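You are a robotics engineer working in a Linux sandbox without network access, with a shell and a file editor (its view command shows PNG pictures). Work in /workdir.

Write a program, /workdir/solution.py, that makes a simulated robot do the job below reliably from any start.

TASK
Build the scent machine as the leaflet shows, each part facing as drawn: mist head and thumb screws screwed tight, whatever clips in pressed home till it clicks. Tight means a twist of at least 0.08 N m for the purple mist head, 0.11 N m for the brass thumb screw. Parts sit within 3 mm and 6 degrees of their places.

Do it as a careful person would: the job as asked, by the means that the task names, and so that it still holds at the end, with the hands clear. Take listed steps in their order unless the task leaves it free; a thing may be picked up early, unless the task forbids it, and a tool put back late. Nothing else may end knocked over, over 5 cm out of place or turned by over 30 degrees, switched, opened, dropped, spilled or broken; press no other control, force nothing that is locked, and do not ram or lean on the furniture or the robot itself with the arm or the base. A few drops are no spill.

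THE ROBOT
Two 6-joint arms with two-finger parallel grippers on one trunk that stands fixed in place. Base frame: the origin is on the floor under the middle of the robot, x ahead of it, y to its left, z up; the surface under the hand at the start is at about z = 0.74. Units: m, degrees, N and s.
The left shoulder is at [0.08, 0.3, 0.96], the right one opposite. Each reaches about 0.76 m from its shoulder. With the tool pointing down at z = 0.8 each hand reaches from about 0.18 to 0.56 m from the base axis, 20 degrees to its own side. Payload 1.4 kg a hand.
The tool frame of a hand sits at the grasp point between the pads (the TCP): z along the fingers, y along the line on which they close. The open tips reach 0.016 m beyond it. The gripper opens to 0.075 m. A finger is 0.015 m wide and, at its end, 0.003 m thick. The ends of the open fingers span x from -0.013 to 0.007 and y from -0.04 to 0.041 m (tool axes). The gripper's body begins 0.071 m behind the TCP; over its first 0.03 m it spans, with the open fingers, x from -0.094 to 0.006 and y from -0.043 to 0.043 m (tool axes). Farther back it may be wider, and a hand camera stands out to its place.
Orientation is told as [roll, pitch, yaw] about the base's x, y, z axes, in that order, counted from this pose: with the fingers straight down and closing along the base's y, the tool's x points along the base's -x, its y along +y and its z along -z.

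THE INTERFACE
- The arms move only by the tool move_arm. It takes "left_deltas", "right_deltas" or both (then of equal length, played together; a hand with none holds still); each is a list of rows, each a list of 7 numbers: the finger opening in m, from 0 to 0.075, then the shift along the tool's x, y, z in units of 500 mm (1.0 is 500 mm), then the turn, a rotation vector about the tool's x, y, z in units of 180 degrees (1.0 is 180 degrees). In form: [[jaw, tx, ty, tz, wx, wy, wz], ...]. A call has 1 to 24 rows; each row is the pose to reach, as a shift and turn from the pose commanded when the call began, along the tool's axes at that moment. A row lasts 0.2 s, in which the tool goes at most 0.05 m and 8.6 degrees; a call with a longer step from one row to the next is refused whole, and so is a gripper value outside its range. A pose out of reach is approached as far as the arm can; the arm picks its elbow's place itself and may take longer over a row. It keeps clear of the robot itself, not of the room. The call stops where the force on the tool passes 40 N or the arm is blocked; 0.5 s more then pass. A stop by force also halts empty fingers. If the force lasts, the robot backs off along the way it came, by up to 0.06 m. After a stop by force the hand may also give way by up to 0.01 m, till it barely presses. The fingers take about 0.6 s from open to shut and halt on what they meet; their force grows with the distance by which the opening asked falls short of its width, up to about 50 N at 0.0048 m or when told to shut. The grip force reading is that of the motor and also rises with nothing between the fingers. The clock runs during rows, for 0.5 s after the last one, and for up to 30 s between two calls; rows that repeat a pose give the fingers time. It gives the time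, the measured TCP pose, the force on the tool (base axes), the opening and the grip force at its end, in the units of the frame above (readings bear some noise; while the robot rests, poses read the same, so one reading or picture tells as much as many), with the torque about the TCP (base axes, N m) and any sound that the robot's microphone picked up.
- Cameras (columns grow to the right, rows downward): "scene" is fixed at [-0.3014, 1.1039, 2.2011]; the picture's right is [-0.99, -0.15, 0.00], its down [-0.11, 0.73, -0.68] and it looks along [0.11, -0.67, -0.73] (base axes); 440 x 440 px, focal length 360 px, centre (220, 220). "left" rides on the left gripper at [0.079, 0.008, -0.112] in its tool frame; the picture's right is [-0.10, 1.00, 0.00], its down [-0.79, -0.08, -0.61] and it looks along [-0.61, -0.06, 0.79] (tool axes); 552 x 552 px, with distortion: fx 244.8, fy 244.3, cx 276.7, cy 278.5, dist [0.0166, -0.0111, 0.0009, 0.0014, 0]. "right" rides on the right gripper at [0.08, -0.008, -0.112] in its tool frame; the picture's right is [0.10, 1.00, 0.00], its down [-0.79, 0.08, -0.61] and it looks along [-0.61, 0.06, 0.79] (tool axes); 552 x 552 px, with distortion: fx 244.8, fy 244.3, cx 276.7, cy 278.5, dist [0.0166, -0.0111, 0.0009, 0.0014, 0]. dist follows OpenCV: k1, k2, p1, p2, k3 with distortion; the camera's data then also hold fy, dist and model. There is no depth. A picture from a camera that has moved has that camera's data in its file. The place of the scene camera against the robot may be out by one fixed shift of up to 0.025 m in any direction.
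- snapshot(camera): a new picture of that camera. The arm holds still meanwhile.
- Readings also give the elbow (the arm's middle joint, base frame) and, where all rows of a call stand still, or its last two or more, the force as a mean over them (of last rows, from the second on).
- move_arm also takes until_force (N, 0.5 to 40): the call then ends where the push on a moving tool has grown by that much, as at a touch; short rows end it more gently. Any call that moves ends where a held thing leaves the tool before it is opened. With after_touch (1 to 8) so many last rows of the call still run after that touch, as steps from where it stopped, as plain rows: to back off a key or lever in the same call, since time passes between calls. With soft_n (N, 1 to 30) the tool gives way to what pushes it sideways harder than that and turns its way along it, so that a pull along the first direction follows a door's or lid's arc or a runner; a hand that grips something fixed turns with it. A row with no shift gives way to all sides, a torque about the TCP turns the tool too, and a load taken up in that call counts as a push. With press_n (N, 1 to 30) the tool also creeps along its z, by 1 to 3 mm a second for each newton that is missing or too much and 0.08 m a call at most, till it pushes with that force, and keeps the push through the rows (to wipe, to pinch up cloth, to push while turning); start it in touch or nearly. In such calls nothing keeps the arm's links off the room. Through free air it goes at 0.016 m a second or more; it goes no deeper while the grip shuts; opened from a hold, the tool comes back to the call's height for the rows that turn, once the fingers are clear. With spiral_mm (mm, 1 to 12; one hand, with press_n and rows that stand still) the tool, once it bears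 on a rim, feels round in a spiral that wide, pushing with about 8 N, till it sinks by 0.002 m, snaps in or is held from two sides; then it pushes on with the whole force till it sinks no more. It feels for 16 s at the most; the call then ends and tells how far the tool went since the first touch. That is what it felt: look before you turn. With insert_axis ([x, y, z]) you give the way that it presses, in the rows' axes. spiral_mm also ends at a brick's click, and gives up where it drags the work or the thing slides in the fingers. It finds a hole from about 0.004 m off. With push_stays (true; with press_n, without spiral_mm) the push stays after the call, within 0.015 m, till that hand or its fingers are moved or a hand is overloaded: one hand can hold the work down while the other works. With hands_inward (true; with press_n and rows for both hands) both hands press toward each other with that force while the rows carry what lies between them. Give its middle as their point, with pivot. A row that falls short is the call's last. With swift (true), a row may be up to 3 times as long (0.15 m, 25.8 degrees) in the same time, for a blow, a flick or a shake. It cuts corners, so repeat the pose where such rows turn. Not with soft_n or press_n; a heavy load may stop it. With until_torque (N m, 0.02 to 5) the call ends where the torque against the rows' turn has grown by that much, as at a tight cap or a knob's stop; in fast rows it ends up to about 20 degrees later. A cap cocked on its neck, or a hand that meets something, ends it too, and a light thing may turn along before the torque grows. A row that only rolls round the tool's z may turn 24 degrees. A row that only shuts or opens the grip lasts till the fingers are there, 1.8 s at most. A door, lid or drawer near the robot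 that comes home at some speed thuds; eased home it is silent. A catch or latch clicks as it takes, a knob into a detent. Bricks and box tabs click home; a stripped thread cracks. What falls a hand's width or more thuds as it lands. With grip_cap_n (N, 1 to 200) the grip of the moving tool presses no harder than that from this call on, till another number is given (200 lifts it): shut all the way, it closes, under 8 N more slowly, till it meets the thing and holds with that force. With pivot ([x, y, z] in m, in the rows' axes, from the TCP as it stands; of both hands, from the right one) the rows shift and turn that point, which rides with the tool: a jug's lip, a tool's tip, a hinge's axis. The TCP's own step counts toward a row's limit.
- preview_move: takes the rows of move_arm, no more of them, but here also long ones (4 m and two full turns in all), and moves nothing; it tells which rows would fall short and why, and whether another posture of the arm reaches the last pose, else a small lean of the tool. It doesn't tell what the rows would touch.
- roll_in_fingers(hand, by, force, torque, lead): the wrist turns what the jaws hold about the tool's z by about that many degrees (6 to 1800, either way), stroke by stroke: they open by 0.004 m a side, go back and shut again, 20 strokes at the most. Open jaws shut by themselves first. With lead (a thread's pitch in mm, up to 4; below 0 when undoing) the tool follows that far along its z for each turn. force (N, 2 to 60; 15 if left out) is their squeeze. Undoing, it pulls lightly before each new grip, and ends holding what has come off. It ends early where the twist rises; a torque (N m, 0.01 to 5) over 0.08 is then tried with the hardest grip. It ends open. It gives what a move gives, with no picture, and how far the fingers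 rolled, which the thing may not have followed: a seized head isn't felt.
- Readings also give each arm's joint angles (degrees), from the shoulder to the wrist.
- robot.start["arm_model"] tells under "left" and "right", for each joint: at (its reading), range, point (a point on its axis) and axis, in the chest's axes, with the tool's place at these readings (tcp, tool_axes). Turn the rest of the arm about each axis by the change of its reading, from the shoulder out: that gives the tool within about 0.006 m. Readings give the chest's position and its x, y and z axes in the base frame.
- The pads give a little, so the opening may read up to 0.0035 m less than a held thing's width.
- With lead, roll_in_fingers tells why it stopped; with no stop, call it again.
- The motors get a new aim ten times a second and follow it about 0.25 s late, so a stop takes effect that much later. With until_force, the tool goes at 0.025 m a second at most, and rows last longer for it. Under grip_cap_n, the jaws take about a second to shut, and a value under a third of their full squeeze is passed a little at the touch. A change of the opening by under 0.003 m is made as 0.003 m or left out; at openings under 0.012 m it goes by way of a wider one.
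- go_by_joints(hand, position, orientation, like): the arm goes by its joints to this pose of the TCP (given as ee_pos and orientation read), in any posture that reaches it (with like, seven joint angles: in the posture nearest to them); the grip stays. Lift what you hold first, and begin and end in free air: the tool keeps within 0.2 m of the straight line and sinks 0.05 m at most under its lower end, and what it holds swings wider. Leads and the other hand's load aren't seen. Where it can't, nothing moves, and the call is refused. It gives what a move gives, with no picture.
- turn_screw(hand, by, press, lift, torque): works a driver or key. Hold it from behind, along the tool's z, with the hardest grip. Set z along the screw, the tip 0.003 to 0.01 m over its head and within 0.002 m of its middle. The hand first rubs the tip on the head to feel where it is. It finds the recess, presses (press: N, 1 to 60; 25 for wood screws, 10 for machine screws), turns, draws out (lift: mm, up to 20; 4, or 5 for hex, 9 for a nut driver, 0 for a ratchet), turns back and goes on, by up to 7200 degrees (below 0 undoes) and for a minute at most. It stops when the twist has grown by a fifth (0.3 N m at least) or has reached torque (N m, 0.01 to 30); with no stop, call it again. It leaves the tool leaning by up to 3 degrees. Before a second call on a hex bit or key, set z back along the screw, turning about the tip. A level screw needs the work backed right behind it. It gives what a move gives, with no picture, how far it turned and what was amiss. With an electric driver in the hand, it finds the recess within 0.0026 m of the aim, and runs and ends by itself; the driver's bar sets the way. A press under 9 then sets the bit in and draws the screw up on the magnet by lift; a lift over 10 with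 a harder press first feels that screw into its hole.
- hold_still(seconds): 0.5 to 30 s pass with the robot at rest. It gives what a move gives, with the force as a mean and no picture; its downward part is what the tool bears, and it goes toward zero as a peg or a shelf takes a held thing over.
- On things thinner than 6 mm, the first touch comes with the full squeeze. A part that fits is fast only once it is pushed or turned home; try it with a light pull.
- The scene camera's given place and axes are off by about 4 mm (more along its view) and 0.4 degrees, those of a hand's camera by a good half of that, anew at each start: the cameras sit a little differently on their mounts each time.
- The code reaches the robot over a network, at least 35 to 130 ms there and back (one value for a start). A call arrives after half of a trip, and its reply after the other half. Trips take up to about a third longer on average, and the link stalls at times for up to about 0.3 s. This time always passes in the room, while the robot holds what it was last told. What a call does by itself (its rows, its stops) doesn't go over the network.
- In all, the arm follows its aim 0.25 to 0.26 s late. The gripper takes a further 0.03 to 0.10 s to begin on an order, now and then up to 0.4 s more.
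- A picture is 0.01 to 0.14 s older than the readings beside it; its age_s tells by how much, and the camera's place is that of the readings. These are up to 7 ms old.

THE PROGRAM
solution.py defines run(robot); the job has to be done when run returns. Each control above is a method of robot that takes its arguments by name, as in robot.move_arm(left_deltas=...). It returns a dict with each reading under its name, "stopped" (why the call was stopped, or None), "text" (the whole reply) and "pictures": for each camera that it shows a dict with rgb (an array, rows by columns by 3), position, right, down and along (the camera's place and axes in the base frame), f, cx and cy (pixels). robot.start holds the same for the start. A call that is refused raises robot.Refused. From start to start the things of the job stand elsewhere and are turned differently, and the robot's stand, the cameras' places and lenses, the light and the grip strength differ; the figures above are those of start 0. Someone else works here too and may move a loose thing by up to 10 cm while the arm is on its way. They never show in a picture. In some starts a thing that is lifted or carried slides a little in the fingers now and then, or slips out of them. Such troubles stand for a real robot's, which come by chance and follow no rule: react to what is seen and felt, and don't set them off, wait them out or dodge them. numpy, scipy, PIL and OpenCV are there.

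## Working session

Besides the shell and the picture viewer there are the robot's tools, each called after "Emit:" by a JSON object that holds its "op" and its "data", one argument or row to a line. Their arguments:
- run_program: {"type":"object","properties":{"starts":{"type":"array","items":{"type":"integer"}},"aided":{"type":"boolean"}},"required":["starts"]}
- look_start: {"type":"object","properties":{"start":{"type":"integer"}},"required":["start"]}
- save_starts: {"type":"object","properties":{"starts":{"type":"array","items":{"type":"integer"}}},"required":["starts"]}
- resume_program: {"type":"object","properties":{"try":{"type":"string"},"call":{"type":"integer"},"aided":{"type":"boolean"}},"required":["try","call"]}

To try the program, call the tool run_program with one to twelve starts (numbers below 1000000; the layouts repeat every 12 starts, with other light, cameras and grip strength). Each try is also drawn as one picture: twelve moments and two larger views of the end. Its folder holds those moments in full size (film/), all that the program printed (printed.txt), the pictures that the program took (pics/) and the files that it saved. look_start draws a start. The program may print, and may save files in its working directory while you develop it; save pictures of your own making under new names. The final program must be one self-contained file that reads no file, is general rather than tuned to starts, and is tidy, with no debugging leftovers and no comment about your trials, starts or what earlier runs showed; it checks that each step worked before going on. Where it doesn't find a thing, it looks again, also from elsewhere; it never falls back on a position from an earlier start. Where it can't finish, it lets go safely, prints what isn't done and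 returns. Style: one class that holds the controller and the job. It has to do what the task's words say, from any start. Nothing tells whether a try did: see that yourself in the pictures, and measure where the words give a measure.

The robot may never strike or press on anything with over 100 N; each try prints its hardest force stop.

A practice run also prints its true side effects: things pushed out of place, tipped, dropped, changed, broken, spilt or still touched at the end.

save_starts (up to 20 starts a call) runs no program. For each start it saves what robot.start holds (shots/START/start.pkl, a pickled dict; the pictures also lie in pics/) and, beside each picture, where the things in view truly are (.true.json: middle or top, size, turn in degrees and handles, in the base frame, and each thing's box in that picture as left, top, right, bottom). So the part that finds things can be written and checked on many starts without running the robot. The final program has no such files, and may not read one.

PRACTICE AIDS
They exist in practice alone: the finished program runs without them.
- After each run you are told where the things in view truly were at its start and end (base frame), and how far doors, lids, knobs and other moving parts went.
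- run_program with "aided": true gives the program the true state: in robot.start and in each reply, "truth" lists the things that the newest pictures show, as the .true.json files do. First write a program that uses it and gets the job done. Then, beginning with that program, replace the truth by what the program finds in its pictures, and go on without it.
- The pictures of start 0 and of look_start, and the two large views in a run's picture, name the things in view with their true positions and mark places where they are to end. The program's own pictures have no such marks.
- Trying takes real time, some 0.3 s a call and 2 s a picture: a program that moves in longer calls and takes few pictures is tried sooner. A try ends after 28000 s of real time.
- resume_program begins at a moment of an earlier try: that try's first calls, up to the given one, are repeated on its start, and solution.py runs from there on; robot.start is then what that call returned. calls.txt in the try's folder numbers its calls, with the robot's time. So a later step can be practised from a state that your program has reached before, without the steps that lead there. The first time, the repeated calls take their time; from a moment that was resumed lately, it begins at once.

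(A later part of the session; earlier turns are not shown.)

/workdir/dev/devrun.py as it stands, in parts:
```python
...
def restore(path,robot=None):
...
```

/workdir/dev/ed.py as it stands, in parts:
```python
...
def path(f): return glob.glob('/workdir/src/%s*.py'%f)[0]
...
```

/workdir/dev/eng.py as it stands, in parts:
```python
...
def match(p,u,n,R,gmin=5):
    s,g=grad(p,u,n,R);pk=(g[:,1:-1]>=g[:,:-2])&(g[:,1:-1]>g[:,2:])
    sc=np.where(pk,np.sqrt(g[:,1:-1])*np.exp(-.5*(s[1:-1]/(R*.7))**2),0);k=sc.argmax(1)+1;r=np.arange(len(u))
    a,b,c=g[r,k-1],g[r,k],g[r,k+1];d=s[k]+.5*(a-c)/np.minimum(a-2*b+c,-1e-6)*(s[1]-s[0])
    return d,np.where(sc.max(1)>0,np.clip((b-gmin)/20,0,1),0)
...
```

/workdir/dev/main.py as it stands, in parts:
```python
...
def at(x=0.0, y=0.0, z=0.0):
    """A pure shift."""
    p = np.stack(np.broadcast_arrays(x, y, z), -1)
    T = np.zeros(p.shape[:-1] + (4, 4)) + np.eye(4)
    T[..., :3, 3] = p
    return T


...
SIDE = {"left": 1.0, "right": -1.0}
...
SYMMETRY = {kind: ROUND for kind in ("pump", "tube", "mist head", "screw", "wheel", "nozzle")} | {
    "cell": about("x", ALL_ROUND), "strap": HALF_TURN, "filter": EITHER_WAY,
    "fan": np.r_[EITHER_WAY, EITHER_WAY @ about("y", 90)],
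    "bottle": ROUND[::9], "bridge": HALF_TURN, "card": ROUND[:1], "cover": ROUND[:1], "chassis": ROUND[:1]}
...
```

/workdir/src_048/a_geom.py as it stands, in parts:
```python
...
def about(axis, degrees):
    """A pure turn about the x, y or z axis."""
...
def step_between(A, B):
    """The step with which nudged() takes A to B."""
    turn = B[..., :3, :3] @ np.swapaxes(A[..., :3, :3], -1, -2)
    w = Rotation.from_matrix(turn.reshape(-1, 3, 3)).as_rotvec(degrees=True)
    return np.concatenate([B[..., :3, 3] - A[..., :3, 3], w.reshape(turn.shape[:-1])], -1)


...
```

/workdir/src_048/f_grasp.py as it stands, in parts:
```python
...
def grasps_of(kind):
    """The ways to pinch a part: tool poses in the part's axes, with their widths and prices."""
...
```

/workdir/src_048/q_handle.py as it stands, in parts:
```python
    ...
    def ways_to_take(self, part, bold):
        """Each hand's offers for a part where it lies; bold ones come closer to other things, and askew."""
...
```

View /workdir/pics/m.png

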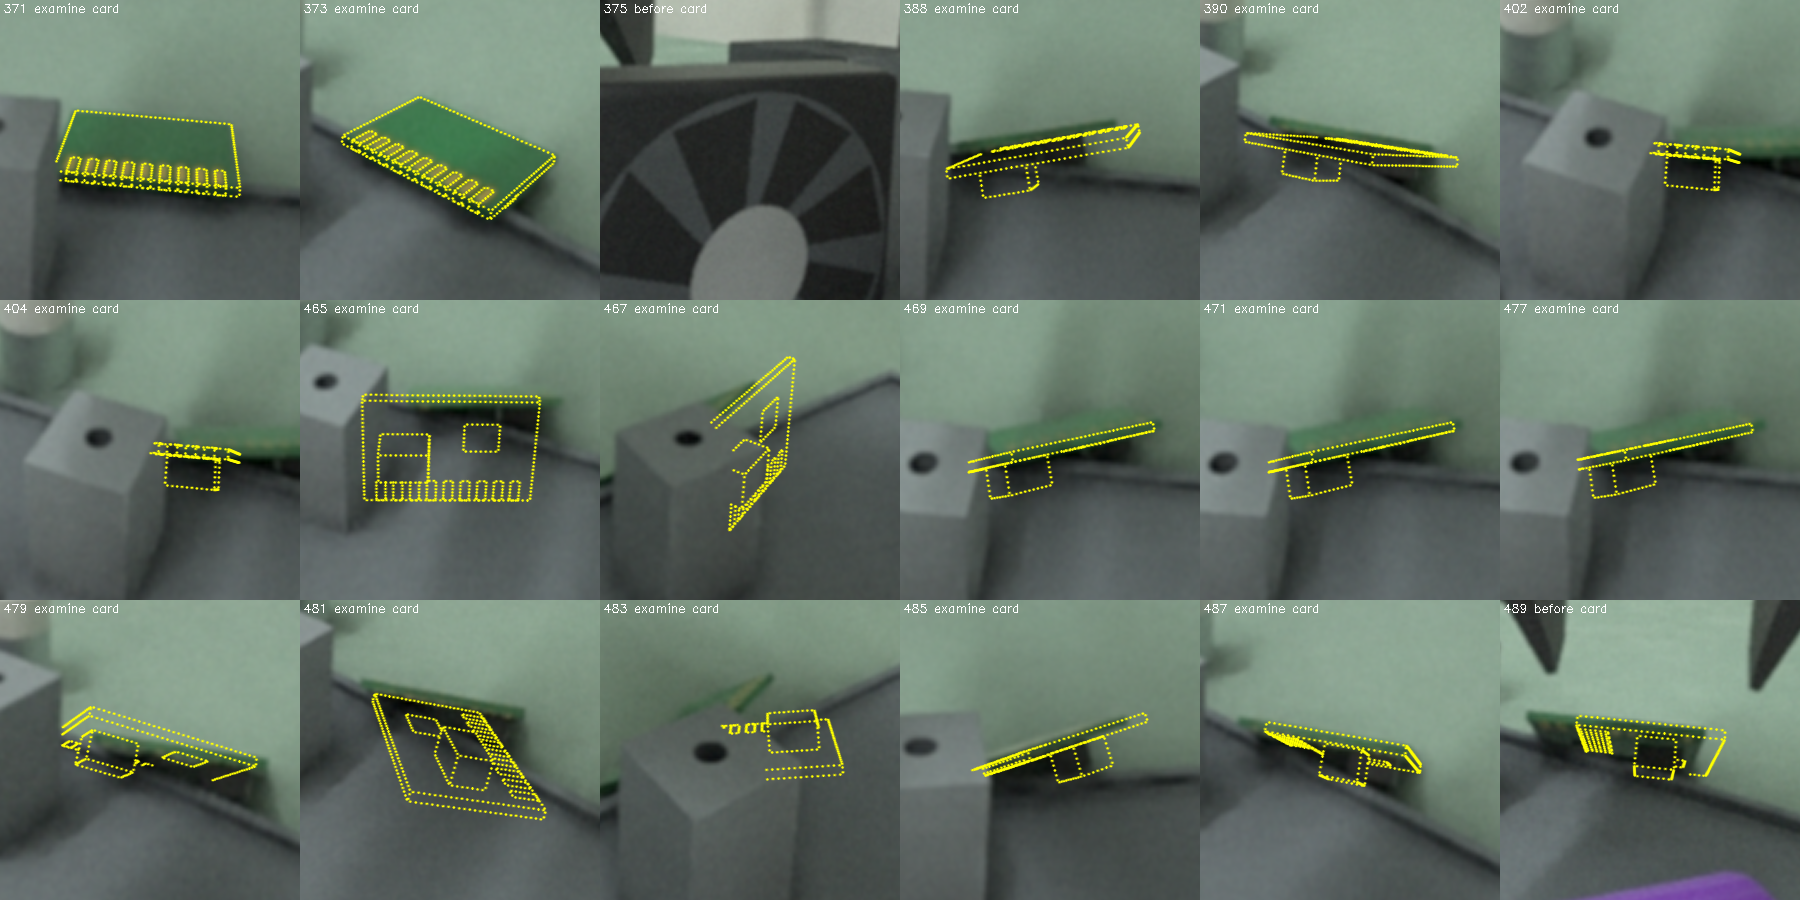

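```bash
cd /workdir; F='settled|anchor|register|bear|vote|spot|rose'; echo 80; python3 dev/lg.py 048_start80 240 256 "vote" | cut -c1-190; echo 74; grep -B12 -m1 TROUBLE runs/048_start74/log.txt | cut -c1-170; echo 80; python3 dev/lg.py 048_start80 712 730 "$F" | cut -c1-190;  python3 dev/lg.py 048_start80 975 1010 "$F" | cut -c1-190
```

```text
80
241 DONE 1 cell
241 CHECKPOINT s2 call 241 clock 446 real 533 cpu 101
241 STEP 2 cell
243 anchor left 0.6 758.6 [ 0.1 -2.2 2.7 0.1 0.3 0.1]
245 anchor left 0.6 1152.3 [-0.5 -1.1 0.9 0.1 -0.0 -0.0]
245 examine cell [(1.26, 0.89, ([-1.04, 1.58, 1.95, 1.02, -0.26, 0.35])), (1.26, 0.89, ([ -1.28, 1.53, 2.39, 30.01, -159.55, -0.05]))]
245 plan cell 2.4 left [] 14.5 [ -0.7 0. -13.0] tilts 19.7 10.0 z 28.7 [2.5, 21.4, inf, inf]
247 anchor left 0.8 758.3 [-0.4 0.6 0.6 -0.7 0. -0.0]
247 before cell 1.35 0.90 [ 0.29 -1.48 -0.74 -1.05 -0.12 -0.09]
253 settled [-1.8 -0.6 2.3 -0.3 0.5 0.1 ]
#254 t468 l {n2, grip_cap_n: 45} F[0.0, 0.1, -0.6] w14.3 g0 stops so far: 1, the hardest at 40 N | row 1 (left hand): the force on the tool passed its limit at 40 N (the readings are from af
254 behind (12.450797229980768, 0.3512654440709975) [-42.3 35.6 117.5 15.2 70.6 57.7] [ 0.9 1.8 0.1 -2.4 0.3 0.7]
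254 TROUBLE the left hand did not get through its move (row 1 (left hand): the force on the tool passed its limit at 40 N (the readings are from after the stop); the commanded pose is now th
#255 t469 go_by_joints l {} F[-0.1, 0.5, 0.9] w14.3 g1 stops so far: 1, the hardest at 40 N
#256 t470 l {n2} F[0.8, 0.3, -0.5] w24.4 g0 stops so far: 1, the hardest at 40 N
74
#116 t272 move_arm l {'left_deltas': 2} F[2.1, -0.7, 1.0] w29.6 g0 
#117 t274 move_arm l {'left_deltas': 3} F[-6.1, 4.2, 0.0] w29.6 g0 
#118 t275 move_arm l {'left_deltas': 3} F[-0.8, 1.0, 0.4] w29.6 g0 
  settled [ 0.27  0.54  0.52 -0.15  0.01 -0.1 ]
#119 t276 move_arm l {'left_deltas': 2, 'grip_cap_n': 200} F[-1.3, 1.4, 2.3] w11.5 g54 
#120 t278 move_arm l {'left_deltas': 6} F[-4.5, 1.5, -3.8] w11.5 g54 
  rose 25 3.73
#121 t280 move_arm l {'left_deltas': 5} F[8.2, -4.8, -6.6] w11.5 g54 
#122 t281 move_arm l {'left_deltas': 4} F[-7.3, 4.0, -4.8] w11.5 g54 
  snap #123 left
#124 t283 move_arm l {'left_deltas': 2} F[5.6, -2.8, -6.0] w11.5 g54 
  behind (45.22021956141215, 6.5646090492829865) [29.43 63.05 47.78 40.69 81.96 -8.07] [-0.04 -2.43 -2.04 -2.02  0.21 -0.46]
  TROUBLE the left hand did not get through its move (None)
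80
#712 t1164 r {n13} F[-1.5, 0.9, 0.5] w74.8 g0 stops so far: 1, the hardest at 40 N
#714 t1168 r {n13} F[7.8, -1.2, 0.5] w74.8 g0 stops so far: 1, the hardest at 40 N
715 examine bottle [(1.07, 0.62, ([-0.85, 2.35, 0.22, -0.14, -0.79, 0.11])), (1.07, 0.61, ([-0.88, 2.31, 0.32, -1.62, -0.42, 90.06]))]
715 plan bottle 1.2 right [] 35.0 [ 5.1 0. 12.8] tilts 21.2 20.0 z 27.0 [inf, inf, 1.3, 20.2]
#716 t1173 r {n15} F[0.9, -0.7, -0.4] w50.8 g0 stops so far: 1, the hardest at 40 N
717 before bottle 1.21 0.70 [ 1.34 -1.72 -0.44 -1.28 1.81 -3.73]
#718 t1174 r {n2} F[-3.2, -0.3, -0.4] w50.8 g0 stops so far: 1, the hardest at 40 N
#719 t1176 r {n4} F[-0.2, 0.0, 0.1] w50.8 g0 stops so far: 1, the hardest at 40 N
#720 t1176 r {n2} F[-2.0, 0.0, 0.5] w50.8 g0 stops so far: 1, the hardest at 40 N
#721 t1178 r {n2, grip_cap_n: 45} F[0.0, -1.0, -0.1] w36.3 g42 stops so far: 1, the hardest at 40 N
#722 t1180 r {n6} F[-1.3, -0.5, -1.9] w36.3 g42 stops so far: 1, the hardest at 40 N
723 held bottle 1.14 0.72 [-0.72 -0.11 0.42 -0.71 0.1 -0.91]
#724 t1183 r {n24} F[2.0, 0.7, 0.4] w0.0 g22 stops so far: 1, the hardest at 40 N | row 6 (right hand): the held thing left the tool
724 behind (295.9757912173367, 85.77644935617644) [ 5.1 66.9 31.4 65.3 91.3 0.8] [ 30.8 -12.8 23.4 -5.3 -17.8 -52.7]
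724 TROUBLE the right hand did not get through its move (row 6 (right hand): the held thing left the tool; the commanded pose is now the measured one)
#725 t1184 go_by_joints l {} F[-0.2, -0.3, -0.3] w0.0 g0 stops so far: 1, the hardest at 40 N
#726 t1184 go_by_joints r {} F[-0.4, -0.2, 0.5] w0.0 g22 stops so far: 1, the hardest at 40 N
#727 t1185 r {n2} F[0.0, 0.3, 1.0] w0.0 g22 stops so far: 1, the hardest at 40 N
#728 t1186 r {n2} F[-1.8, 0.8, 0.0] w9.9 g0 stops so far: 1, the hardest at 40 N
#729 t1188 r {n5} F[2.6, 0.6, 1.1] w9.9 g0 stops so far: 1, the hardest at 40 N
#730 t1190 r {n8} F[2.7, 0.3, 0.3] w75.0 g0 stops so far: 1, the hardest at 40 N
#975 t1565 r {n11} F[1.0, 0.5, -1.7] w39.6 g0 stops so far: 1, the hardest at 40 N
#976 t1570 r {n21} F[-0.2, 0.4, -0.1] w39.6 g0 stops so far: 1, the hardest at 40 N
#978 t1571 l {n2} F[-0.1, 0.4, -1.0] w28.6 g41 stops so far: 1, the hardest at 40 N
#980 t1572 l {n2} F[0.4, -0.1, 0.0] w28.6 g41 stops so far: 1, the hardest at 40 N
980 held mist head 1.10 0.69 [-4.01 -0.4 3.16 -0.27 1.01 0.09] slid 1.20 0.78 [-4.96 -0.35 4.78 0.12 1.26 -0.17]
#981 t1578 l {n24} F[2.1, -0.8, 0.5] w28.6 g41 stops so far: 1, the hardest at 40 N
#982 t1578 l {n2} F[-0.5, 0.4, 0.7] w28.6 g40 stops so far: 1, the hardest at 40 N
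983 held mist head 1.08 0.62 [-2.92 -0.38 1.8 -0.95 1.27 0.12]
#984 t1580 l {n5} F[5.2, -2.0, -0.4] w28.6 g41 stops so far: 1, the hardest at 40 N
985 held mist head 1.16 0.68 [-3.66 -0.42 2.95 -0.88 1.41 0.09]
#986 t1582 l {n2} F[-0.1, 1.0, 0.6] w28.6 g41 stops so far: 1, the hardest at 40 N
#987 t1582 l {n1} F[1.2, -1.6, -0.2] w28.6 g41 stops so far: 1, the hardest at 40 N
#988 t1583 l {n2} F[-0.7, 0.1, -0.4] w28.6 g41 stops so far: 1, the hardest at 40 N
#989 t1584 l {n1} F[1.8, -0.7, -0.3] w28.6 g41 stops so far: 1, the hardest at 40 N
#990 t1585 l {n1} F[6.4, -3.7, 0.0] w28.6 g41 stops so far: 1, the hardest at 40 N
991 held mist head 1.25 0.76 [-4.92 -0.4 4.99 -0.53 1.51 -0. ]
#992 t1586 l {n2} F[-6.7, 3.3, -1.0] w28.6 g41 stops so far: 1, the hardest at 40 N
#993 t1587 l {n2} F[-1.1, 1.2, -0.5] w28.6 g41 stops so far: 1, the hardest at 40 N
#994 t1588 l {n3} F[-7.3, 4.5, -1.5] w28.6 g41 stops so far: 1, the hardest at 40 N
#995 t1589 l {n1} F[-3.1, 1.9, -0.6] w28.6 g41 stops so far: 1, the hardest at 40 N
#996 t1590 l {n1} F[2.1, -1.1, 0.5] w28.6 g41 stops so far: 1, the hardest at 40 N
996 TRUE(ch) mist head [71.7 20.5 92. ] yaw 48 tilt 3.0
#997 t1591 l {n2} F[0.3, 0.1, 0.4] w28.6 g41 stops so far: 1, the hardest at 40 N
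#998 t1592 l {n2} F[0.1, 0.0, -0.1] w28.6 g41 stops so far: 1, the hardest at 40 N
#999 t1593 l {n2} F[-0.1, 1.5, 2.7] w28.6 g41 stops so far: 1, the hardest at 40 N
#1000 t1594 l {n2} F[0.9, -0.3, 1.6] w28.6 g41 stops so far: 1, the hardest at 40 N
#1001 t1594 l {n2} F[-0.6, 1.1, 3.8] w28.6 g42 stops so far: 1, the hardest at 40 N
#1002 t1596 l {n7} F[1.8, -1.2, 6.2] w28.6 g41 stops so far: 1, the hardest at 40 N
1002 lift [-2.2 3.0 0.8]
#1003 t1597 go_by_joints l {} F[6.4, -3.1, 2.0] w28.6 g41 stops so far: 1, the hardest at 40 N
#1004 t1599 l {n2} F[0.3, -0.4, -0.3] w38.5 g0 stops so far: 1, the hardest at 40 N
#1005 t1600 l {n6} F[3.7, -2.3, -0.5] w38.5 g0 stops so far: 1, the hardest at 40 N
#1006 t1602 l {n7} F[2.8, -2.0, 0.2] w75.0 g0 stops so far: 1, the hardest at 40 N
#1008 t1607 l {n21} F[1.1, -1.0, 0.7] w75.0 g0 stops so far: 1, the hardest at 40 N
1009 is_in mist head 0.10 0.14 [ 3.87 2.27 5.44 6.7 -2.35 0. ]
1009 TRUE(ch) mist head [98.8 -5.4 39. ] yaw 58 tilt 151.0
1009 TROUBLE the mist head does not sit in its place
#1010 t1609 go_by_joints l {} F[-1.5, 0.6, 0.4] w75.0 g0 stops so far: 1, the hardest at 40 N
```

View /workdir/pics/m.png

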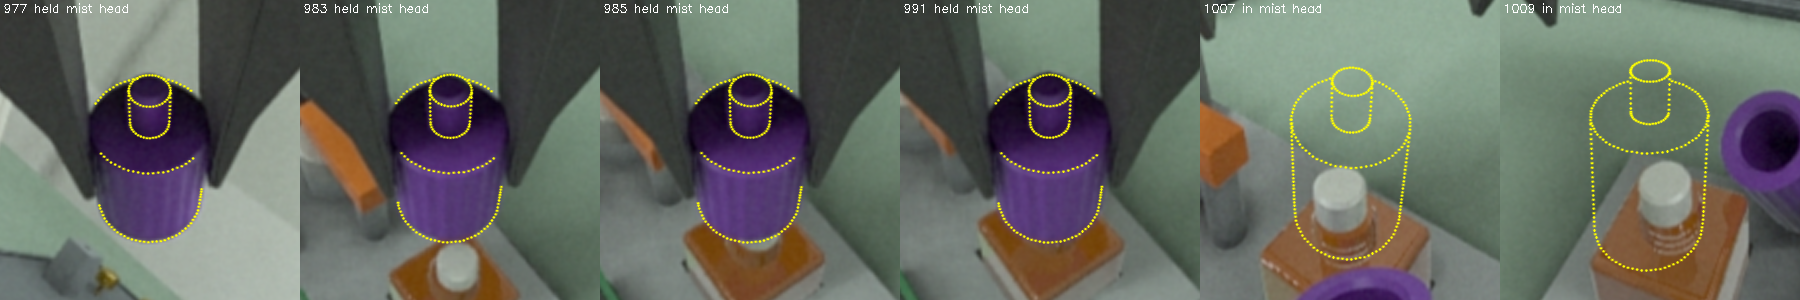

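```bash
cd /workdir; F='settled|anchor|register|bear|vote|spot|rose|examine'; python3 dev/lg.py 048_start73 540 583 "$F" | cut -c1-150; python3 dev/lg.py 048_start73 1430 1476 "$F" | cut -c1-150; python3 dev/lg.py 048_start74 830 903 "$F" | cut -c1-150;python3 dev/lg.py 048_start74 1425 1471 "$F" | cut -c1-150; python3 dev/lg.py 048_start71 1360 1410 "$F" | cut -c1-150;
```

```text
#542 t904 r {n2, grip_cap_n: 45} F[-2.5, -0.8, -0.6] w11.3 g38
544 held fan 1.10 0.82 [-1.21 0.13 -1.59 -0.12 0.01 -0.79]
546 held fan 1.02 0.77 [-1.46 0. -1.33 -0.11 1.3 -0.41]
548 held fan 0.95 0.80 [-1.51 -0.2 -1.19 -0.47 1.41 -0.39]
554 held fan 0.95 0.82 [-1.58 -0.3 -1.11 -0.68 1.35 -0.33]
557 TRUE(ch) fan [ -5.3 -21.9 46. ] yaw -1 tilt 1.0
561 lift [-1.0 -0.4 7.2]
561 lift [-1.0 -0.4 7.2]
561 lift [-0.8 -2.6 10.5]
568 dip -1 [ 0.5 -2.1 8.6 -6.3 -0.0 -0.0]
570 slid [ 0.6 -3.1 8.8 -6.7 -0.0 0.2]
571 slid [-1.5 2.3 3.3 -7.6 0.5 -0.2]
572 slid [ 0.2 -0.2 -0.9 -0.9 0.0 -0.0]
575 lift [ 0.5 -0.5 -1.4]
582 is_in fan 0.60 0.59 [ 0.25 1.35 -0.76 -0.11 -0.17 -0.75]
582 TRUE(ch) fan [ -8.3 -21.8 24. ] yaw 0 tilt 0.0
582 TROUBLE the fan does not sit in its place
1432 before nozzle 0.96 0.81 [-0.95 -0.12 0.32 -0.28 -0.61 -0.39]
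#1436 t2328 r {n2, grip_cap_n: 45} F[0.2, 1.1, 2.3] w21.0 g42
1438 held nozzle 0.99 0.84 [-0.39 0.02 -0.63 -0.05 0.62 0.01]
1442 held nozzle 0.90 0.79 [-0.62 -0.1 -0.03 0.29 2.07 -0.04]
1444 held nozzle 0.90 0.82 [-0.53 -0.12 -0.2 0.5 2.02 -0.12]
1450 held nozzle 0.89 0.82 [-0.59 -0.08 -0.05 0.38 2.28 -0.17]
1454 TRUE(ch) nozzle [ 67.4 22.8 104. ] yaw 35 tilt 3.0
1459 lift [ 0.0 -1.2 3.1]
#1461 t2363 r {n6} F[0.1, 0.3, 16.8] w21.0 g41 heard: snap
1468 is_in nozzle 0.58 0.47 [-0.29 -0. -0.48 -0.22 -1.86 0. ]
1468 TRUE(ch) nozzle [67.4 23.8 89. ] yaw 36 tilt 3.0
1468 TROUBLE the nozzle does not sit in its place
1476 is_in nozzle 0.61 0.51 [ 0.08 0.41 -0.72 -0.81 -1.42 0. ]
1476 TRUE(ch) nozzle [67.4 23.8 89. ] yaw 36 tilt 3.0
1476 DONE 17 nozzle
1476 CHECKPOINT end call 1476 clock 2382 real 1909 cpu 185
#836 t1461 l {n2, grip_cap_n: 45} F[-0.6, 1.6, -0.4] w12.6 g44
841 held tube 0.50 0.53 [ 0.35 0.17 0.93 -0.08 0.56 0.01]
843 held tube 0.60 0.57 [ 2.12 0.11 -0.47 -0.07 3.44 -0.01]
845 held tube 0.60 0.58 [ 2.18 0.15 -0.5 -0.3 3.97 0.13]
851 held tube 0.62 0.60 [ 1.93 0.14 -0.03 -0.37 5.24 0.14]
856 TRUE(ch) tube [73. 28. 76.] yaw -29 tilt 6.0
859 lift [ 0.3 -1.8 29.6]
#860 t1509 l {n6, press_n: 7, spiral_mm: 6} F[1.0, -1.5, 8.8] w12.6 g43 the left went: [-0.0012, -0.0005, -0.0012]
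860 lift [ 1.7 -2.0 27.7]
862 lift [ 2.3 -4.3 29.4]
864 held tube 0.44 0.43 [ 1.86 0.02 -0.3 0.1 4.73 -0.09]
869 held tube 0.51 0.49 [ 2.16 0.11 -0.38 -0.12 4.98 -0. ] slid 0.52 0.51 [ 2.04 0.13 0.34 -0.3 7.01 0.13]
871 held tube 0.55 0.54 [ 2.24 0.15 -0.35 -0.19 5.7 0.01]
876 TRUE(ch) tube [70. 29. 75.] yaw -28 tilt 7.0
879 lift [-2.0 -0.2 38.5]
880 lift [ 1.9 -1.6 31.2]
884 lift [ 1. -2.1 27.5]
885 lift [ 1.5 -2. 25.8]
893 lift [ 5.3 -3.7 3.3 ]
#894 t1580 l {n6, press_n: 7, spiral_mm: 6} F[-2.0, 2.5, 11.0] w12.6 g43 the left went: [0.0015, -0.0006, -0.0003]
894 lift [ 5.5 -5.6 2.6]
902 is_in tube 0.33 0.34 [ 0.27 0.22 -1.46 0.8 2.57 0. ]
902 TRUE(ch) tube [66. 92. 5.] yaw 162 tilt 84.0
902 TROUBLE the tube does not sit in its place
1426 held screw 1.15 0.74 [-0.87 -0.02 0.15 0.02 0.45 -0.02]
1428 before screw 1.25 0.80 [ 3.27 0.83 -4.54 -1.05 -0.49 -0.68]
#1433 t2556 l {n2, grip_cap_n: 45} F[-0.1, 0.6, 1.0] w18.9 g42
1441 held screw 0.69 0.61 [-0.68 0.46 1.83 -0.45 7.1 -0.15] slid 1.01 0.94 [ -1.23 0.36 -0.35 0.1 -17.9 0.27]
1444 held screw 1.04 0.87 [ 0.06 0.03 -0.24 0.01 -0.51 0.03]
1446 held screw 1.05 0.89 [ 0.17 0.02 -0.41 0.04 -0.62 0.07]
1450 held screw 1.05 0.89 [ 0.21 0. -0.5 0.1 -0.75 0.1 ]
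1451 TRUE(ch) screw [-34. 48. 91.] yaw -163 tilt 20.0
1454 lift [-5.5 -6.2 16.1 ]
1454 lift [-5.4 -6.1 13.0]
1458 TRUE(ch) screw [-33. 47. 95.] yaw -163 tilt 20.0
1461 lift [-0.1 0.8 11.7]
1462 lift [ 0.8 4.2 10.9 ]
1470 is_in screw 0.62 0.35 [-0.95 11.24 5.23 -3.46 10.26 0. ]
1470 TRUE(ch) screw [-42. 48. 89.] yaw -100 tilt 90.0
1470 TROUBLE the screw does not sit in its place
1361 plan wheel 0.9 left [] 22 [-1.5 0. 12. ] tilts 0.4 0.0 z 87.0 [0.9, 20.9, inf, inf]
1363 before wheel 1.09 0.74 [-0.28 -0.2 -0.43 0.31 0.28 -0.41]
#1367 t2224 l {n2, grip_cap_n: 45} F[1.0, 0.6, 2.0] w20.3 g45
1372 held wheel 1.09 0.76 [-0.63 -0.26 1.03 0.22 0.96 -0.03] slid 1.25 0.89 [-0.4 -0.22 0.45 0.18 7.32 -0.16]
1375 held wheel 1.24 0.78 [-0.58 0.06 0.73 0.08 -0.14 -0.04]
1377 held wheel 1.16 0.75 [-0.55 0.1 0.69 0.11 -0.18 -0.05]
1379 held wheel 1.16 0.75 [-0.56 0.11 0.74 0.3 -0.36 -0.11]
1379 TRUE(ch) wheel [ 42.1 -46.7 100. ] yaw -69 tilt 7.0
1385 lift [ 0.0 -0.8 -0.3]
1390 lift [ 0.4 0.3 -0.7]
1392 held wheel 1.22 0.75 [-0.46 0.11 0.66 0.11 -0.14 -0.04]
1394 held wheel 1.22 0.80 [-0.49 0.15 0.68 0.24 -0.26 -0.08]
1400 held wheel 1.21 0.79 [-0.52 0.14 0.72 0.37 -0.25 -0.1 ]
1400 TRUE(ch) wheel [ 43.1 -46.7 100. ] yaw -69 tilt 7.0
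1406 lift [ 0.4 -0.9 -0.2]
```

```bash
cd /workdir; cat > dev/dep.py <<'EOF'
import glob,re,sys,collections
import numpy as np
sys.path.insert(0,'/workdir/dev');from main import STEPS
R=collections.defaultdict(list);s=np.array([-.55,0,.83])
for d in sorted(sum((glob.glob('/workdir/runs/%s_start*'%r) for r in sys.argv[1:]),[])):
    last=None;slid=0;ho=0;sett=0
    for l in open(d+'/log.txt'):
        if l.startswith('  STEP'):st=STEPS[int(l.split()[1])]
        if l.startswith('  plan'):ho=0
        if l.startswith('  handover'):ho=1
        if l.startswith('  settled'):sett=float(re.findall(r'[-\d.]+',l)[2])
        if l.startswith('  before'):last=None;slid=0;first=True
        m=re.match(r'  held (.*?) (\d\.\d+) (\d\.\d+) \[(.*?)\](?: slid (\S+) (\S+) \[(.*?)\])?',l)
        if m:
            last=m.group(1),np.array(m.group(4).split(),float)
            if m.group(5) and float(m.group(5))>max(float(m.group(2))+.14,.55) and float(m.group(6))>float(m.group(3))+.04:slid=1
        m=re.match(r'  TRUE\(ch\) (.*?) \[(.*?)\] yaw (\S+) tilt (\S+)',l)
        if m and last and m.group(1)==last[0] and first:
            p=np.array(m.group(2).split(),float)-st.place[:3,3]
            if np.hypot(*p[:2])>15:continue
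            first=False
            if not slid:R[last[0]].append((last[1][:3]@s,p[2]-st.rim-5-sett,np.hypot(*p[:2]),ho))
A=[]
for k,v in R.items():
    v=np.array(v);b=np.polyfit(v[:,0],v[:,1],1);z=v[:,1]-np.median(v[:,1])
    print('%-10s n %2d drift mean %.1f sd %.1f | zerr mean %.1f sd %.1f slope %.2f; if nominal: mean %.1f sd %.1f | lateral med %.1f max %.1f'%(k,len(v),v[:,0].mean(),v[:,0].std(),v[:,1].mean(),v[:,1].std(),b[0],(v[:,1]-.8*v[:,0]).mean(),(v[:,1]-.8*v[:,0]).std(),np.median(v[:,2]),v[:,2].max()))
    if k!='cover':A.append(np.c_[v[:,0]-v[:,0].mean(),v[:,1]-v[:,1].mean(),v[:,3]])
A=np.concatenate(A)
for h in (0,1):
    a=A[A[:,2]==h];print('handover',h,len(a),'slope %.2f'%np.polyfit(a[:,0],a[:,1],1)[0],'sd %.2f nominal %.2f'%(a[:,1].std(),(a[:,1]-.8*a[:,0]).std()))
EOF
python3 dev/dep.py 046 047 048; grep -n "LIKELY" src/d_search.py | head -3; cat > dev/isin.py <<'EOF'
import glob,re,sys,collections
import numpy as np
sys.path.insert(0,'/workdir/dev');from main import STEPS
G=collections.defaultdict(list);B=collections.defaultdict(list)
for d in sorted(sum((glob.glob('/workdir/runs/%s_start*'%r) for r in sys.argv[1:]),[])):
    cur=None
    for l in open(d+'/log.txt'):
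        if l.startswith('  STEP'):st=STEPS[int(l.split()[1])]
        m=re.match(r'  is_in (.*?) (\d\.\d+) (\d\.\d+) \[(.*?)\]',l)
        if m:cur=m;o=np.array(m.group(4).split(),float);continue
        m=re.match(r'  TRUE\(ch\) (.*?) \[(.*?)\] yaw (\S+) tilt (\S+)',l)
        if cur and m:
            p=np.array(m.group(2).split(),float)-st.place[:3,3]
            if np.hypot(*p[:2])>12 and st.kind in('cell','screw'):continue
            t=float(m.group(4));good=np.hypot(*p[:2])<3.5 and p[2]<st.rest+2.5 and (st.kind=='cell' or min(t%90,90-t%90)<8)
            near=np.hypot(*o[:2])<3 and np.linalg.norm(o[3:])<7 and o[2]<st.rest+2.5
            if st.kind!='cover' and near:(G if good else B)[st.kind].append(float(cur.group(2)))
            if st.kind!='cover' and not near and good:print('false off',d[-11:],st.kind,cur.group(2),o)
        elif cur and not l.startswith('  TRUE'):cur=None
for k in G:print(k,len(G[k]),sorted(G[k])[:5],'bad',B[k])
EOF
python3 dev/isin.py 046 047 048
```

```text
cell       n 90 drift mean -0.1 sd 1.5 | zerr mean 0.7 sd 0.8 slope -0.11; if nominal: mean 0.7 sd 1.6 | lateral med 1.2 max 3.6
card       n 23 drift mean 0.6 sd 1.6 | zerr mean 0.0 sd 0.8 slope -0.05; if nominal: mean -0.4 sd 1.6 | lateral med 4.2 max 6.3
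strap      n 34 drift mean 0.4 sd 1.3 | zerr mean -1.3 sd 1.1 slope -0.05; if nominal: mean -1.6 sd 1.6 | lateral med 1.4 max 3.6
filter     n 20 drift mean 1.3 sd 1.0 | zerr mean 2.1 sd 0.8 slope 0.05; if nominal: mean 1.1 sd 1.1 | lateral med 1.4 max 4.0
fan        n 20 drift mean 1.8 sd 1.6 | zerr mean 2.5 sd 1.0 slope -0.26; if nominal: mean 1.1 sd 2.0 | lateral med 2.6 max 5.3
bottle     n 17 drift mean 1.1 sd 2.1 | zerr mean 1.8 sd 2.0 slope 0.80; if nominal: mean 0.9 sd 1.2 | lateral med 3.0 max 4.8
pump       n 19 drift mean 0.8 sd 1.5 | zerr mean 1.6 sd 1.2 slope 0.06; if nominal: mean 0.9 sd 1.6 | lateral med 4.0 max 5.3
tube       n 20 drift mean 0.6 sd 1.1 | zerr mean 1.1 sd 1.6 slope 0.47; if nominal: mean 0.5 sd 1.5 | lateral med 1.8 max 5.8
bridge     n 18 drift mean 1.7 sd 1.3 | zerr mean 1.4 sd 1.0 slope -0.22; if nominal: mean 0.1 sd 1.7 | lateral med 2.3 max 4.1
mist head  n 21 drift mean 2.0 sd 4.0 | zerr mean 3.9 sd 3.1 slope 0.66; if nominal: mean 2.3 sd 1.6 | lateral med 1.0 max 6.0
cover      n 18 drift mean 0.2 sd 0.7 | zerr mean 46.3 sd 1.9 slope -1.79; if nominal: mean 46.1 sd 2.3 | lateral med 1.4 max 5.0
screw      n 33 drift mean 0.4 sd 1.4 | zerr mean 1.0 sd 1.4 slope 0.07; if nominal: mean 0.7 sd 1.8 | lateral med 1.9 max 5.3
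wheel      n 16 drift mean 1.6 sd 1.0 | zerr mean 0.8 sd 1.9 slope -0.72; if nominal: mean -0.5 sd 2.3 | lateral med 1.7 max 4.5
nozzle     n 23 drift mean -0.4 sd 0.9 | zerr mean -3.8 sd 3.2 slope 1.53; if nominal: mean -3.4 sd 3.0 | lateral med 1.8 max 5.1
handover 0 299 slope 0.40 sd 1.59 nominal 1.59
handover 1 55 slope 0.03 sd 1.45 nominal 2.13
23:SURE, LIKELY, POSSIBLE = 1.0, 0.6, 0.45  # merits of a fit
false off 046_start55 cell 1.25 [ 0.19  0.11  4.32 -0.62 12.59 -0.69]
false off 046_start58 screw 1.35 [ 1.000e-02  4.300e-01  4.370e+00 -2.000e-02  8.000e-02 -1.056e+01]
false off 046_start59 mist head 1.11 [ 0.81 -1.13  4.58  0.17  0.42 -7.89]
cell 92 [1.01, 1.07, 1.09, 1.09, 1.1] bad []
strap 33 [1.26, 1.27, 1.35, 1.37, 1.38] bad []
filter 21 [0.89, 0.9, 0.97, 0.98, 0.99] bad []
fan 21 [0.6, 0.61, 0.65, 0.71, 0.71] bad []
bottle 20 [0.89, 0.94, 0.97, 0.99, 0.99] bad []
pump 19 [0.61, 0.63, 0.66, 0.66, 0.66] bad []
tube 18 [0.78, 0.83, 0.88, 0.95, 0.95] bad [0.33, 0.29]
bridge 17 [1.05, 1.14, 1.19, 1.2, 1.22] bad []
mist head 34 [1.03, 1.04, 1.04, 1.06, 1.06] bad []
screw 111 [1.12, 1.17, 1.22, 1.23, 1.24] bad []
wheel 14 [1.1, 1.19, 1.24, 1.24, 1.25] bad []
nozzle 13 [0.58, 0.61, 0.68, 0.7, 0.76] bad []
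card 1 [0.87] bad [0.7, 0.85, 1.02, 0.96, 1.02, 1.1, 1.02, 0.93, 1.05, 1.0, 1.16, 0.84, 0.73, 1.0, 1.17, 0.96, 1.04, 0.92, 0.96, 0.69, 0.87, 1.07]
```

```bash
cd /workdir; cat > /tmp/t5.py <<'EOF'
import sys;sys.path.insert(0,'/workdir/dev')
from devrun import *
b=restore('/workdir/runs/048_start78/ck_s10.pkl');part=[p for p in b.parts if p.kind=='tube'][0]
print(step_between(np.eye(4),b.chassis.T))
g=grasps_of('tube')
for x in (-26.4,0,30,-60):
  for y in (71,73.9,77,-73):
    part.T=b.chassis.T@at(x,y,5)@about('y',-84);part.turns=SYMMETRY['tube']
    o=b.ways_to_take(part,True);print(x,y,[round((o[h].cost+g.prices).min(),1) for h in SIDE])
EOF
python3 /tmp/t5.py; python3 - <<'EOF'
import glob,re,collections,numpy as np
R=collections.defaultdict(list)
for d in sorted(glob.glob('/workdir/runs/04[678]_start*')):
    last=None
    for l in open(d+'/log.txt'):
        if l.startswith('  lift'):last=np.array(re.findall(r'-?\d+\.?\d*(?:e-?\d+)?',l),float)
        m=re.match(r'  is_in (.*?) (\d\.\d+)',l)
        if m and last is not None:R[m.group(1)].append(round(np.hypot(*last[:2]),1));last=None
for k,v in R.items():print(k,sorted(v)[-6:])
EOF
```

```text
[448.46 109.11   0.    -0.    -0.   -90.36]
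-26.4 71 [inf, inf]
-26.4 73.9 [inf, inf]
-26.4 77 [inf, inf]
-26.4 -73 [6.2, 6.2]
0 71 [inf, inf]
0 73.9 [7.7, inf]
0 77 [6.0, inf]
0 -73 [6.2, 6.2]
30 71 [inf, inf]
30 73.9 [inf, inf]
30 77 [6.4, inf]
30 -73 [6.2, 6.2]
-60 71 [inf, inf]
-60 73.9 [inf, inf]
-60 77 [inf, inf]
-60 -73 [6.2, 8.0]
cell [np.float64(2.3), np.float64(2.6), np.float64(2.8), np.float64(2.9), np.float64(3.0), np.float64(3.3)]
card [np.float64(1.4), np.float64(1.5), np.float64(1.6), np.float64(1.7), np.float64(2.0), np.float64(2.9)]
strap [np.float64(2.0), np.float64(2.0), np.float64(2.5), np.float64(3.4), np.float64(3.6), np.float64(4.1)]
filter [np.float64(1.6), np.float64(1.6), np.float64(1.8), np.float64(1.8), np.float64(1.9), np.float64(2.4)]
fan [np.float64(1.8), np.float64(1.9), np.float64(2.2), np.float64(2.3), np.float64(2.6), np.float64(3.3)]
bottle [np.float64(1.3), np.float64(1.8), np.float64(1.9), np.float64(1.9), np.float64(2.7), np.float64(3.0)]
pump [np.float64(2.4), np.float64(2.4), np.float64(2.6), np.float64(2.9), np.float64(3.1), np.float64(3.1)]
tube [np.float64(3.2), np.float64(3.2), np.float64(3.3), np.float64(3.6), np.float64(7.9), np.float64(13.3)]
bridge [np.float64(2.1), np.float64(2.1), np.float64(2.6), np.float64(2.9), np.float64(2.9), np.float64(4.6)]
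mist head [np.float64(2.5), np.float64(2.5), np.float64(2.7), np.float64(3.6), np.float64(3.8), np.float64(4.9)]
cover [np.float64(1.3), np.float64(1.3), np.float64(1.4), np.float64(2.2), np.float64(2.7), np.float64(5.8)]
screw [np.float64(3.0), np.float64(3.0), np.float64(4.2), np.float64(4.3), np.float64(4.6), np.float64(4.9)]
wheel [np.float64(2.2), np.float64(2.3), np.float64(3.0), np.float64(3.2), np.float64(3.6), np.float64(4.3)]
nozzle [np.float64(1.2), np.float64(1.3), np.float64(1.6), np.float64(1.7), np.float64(1.8), np.float64(1.9)]
```

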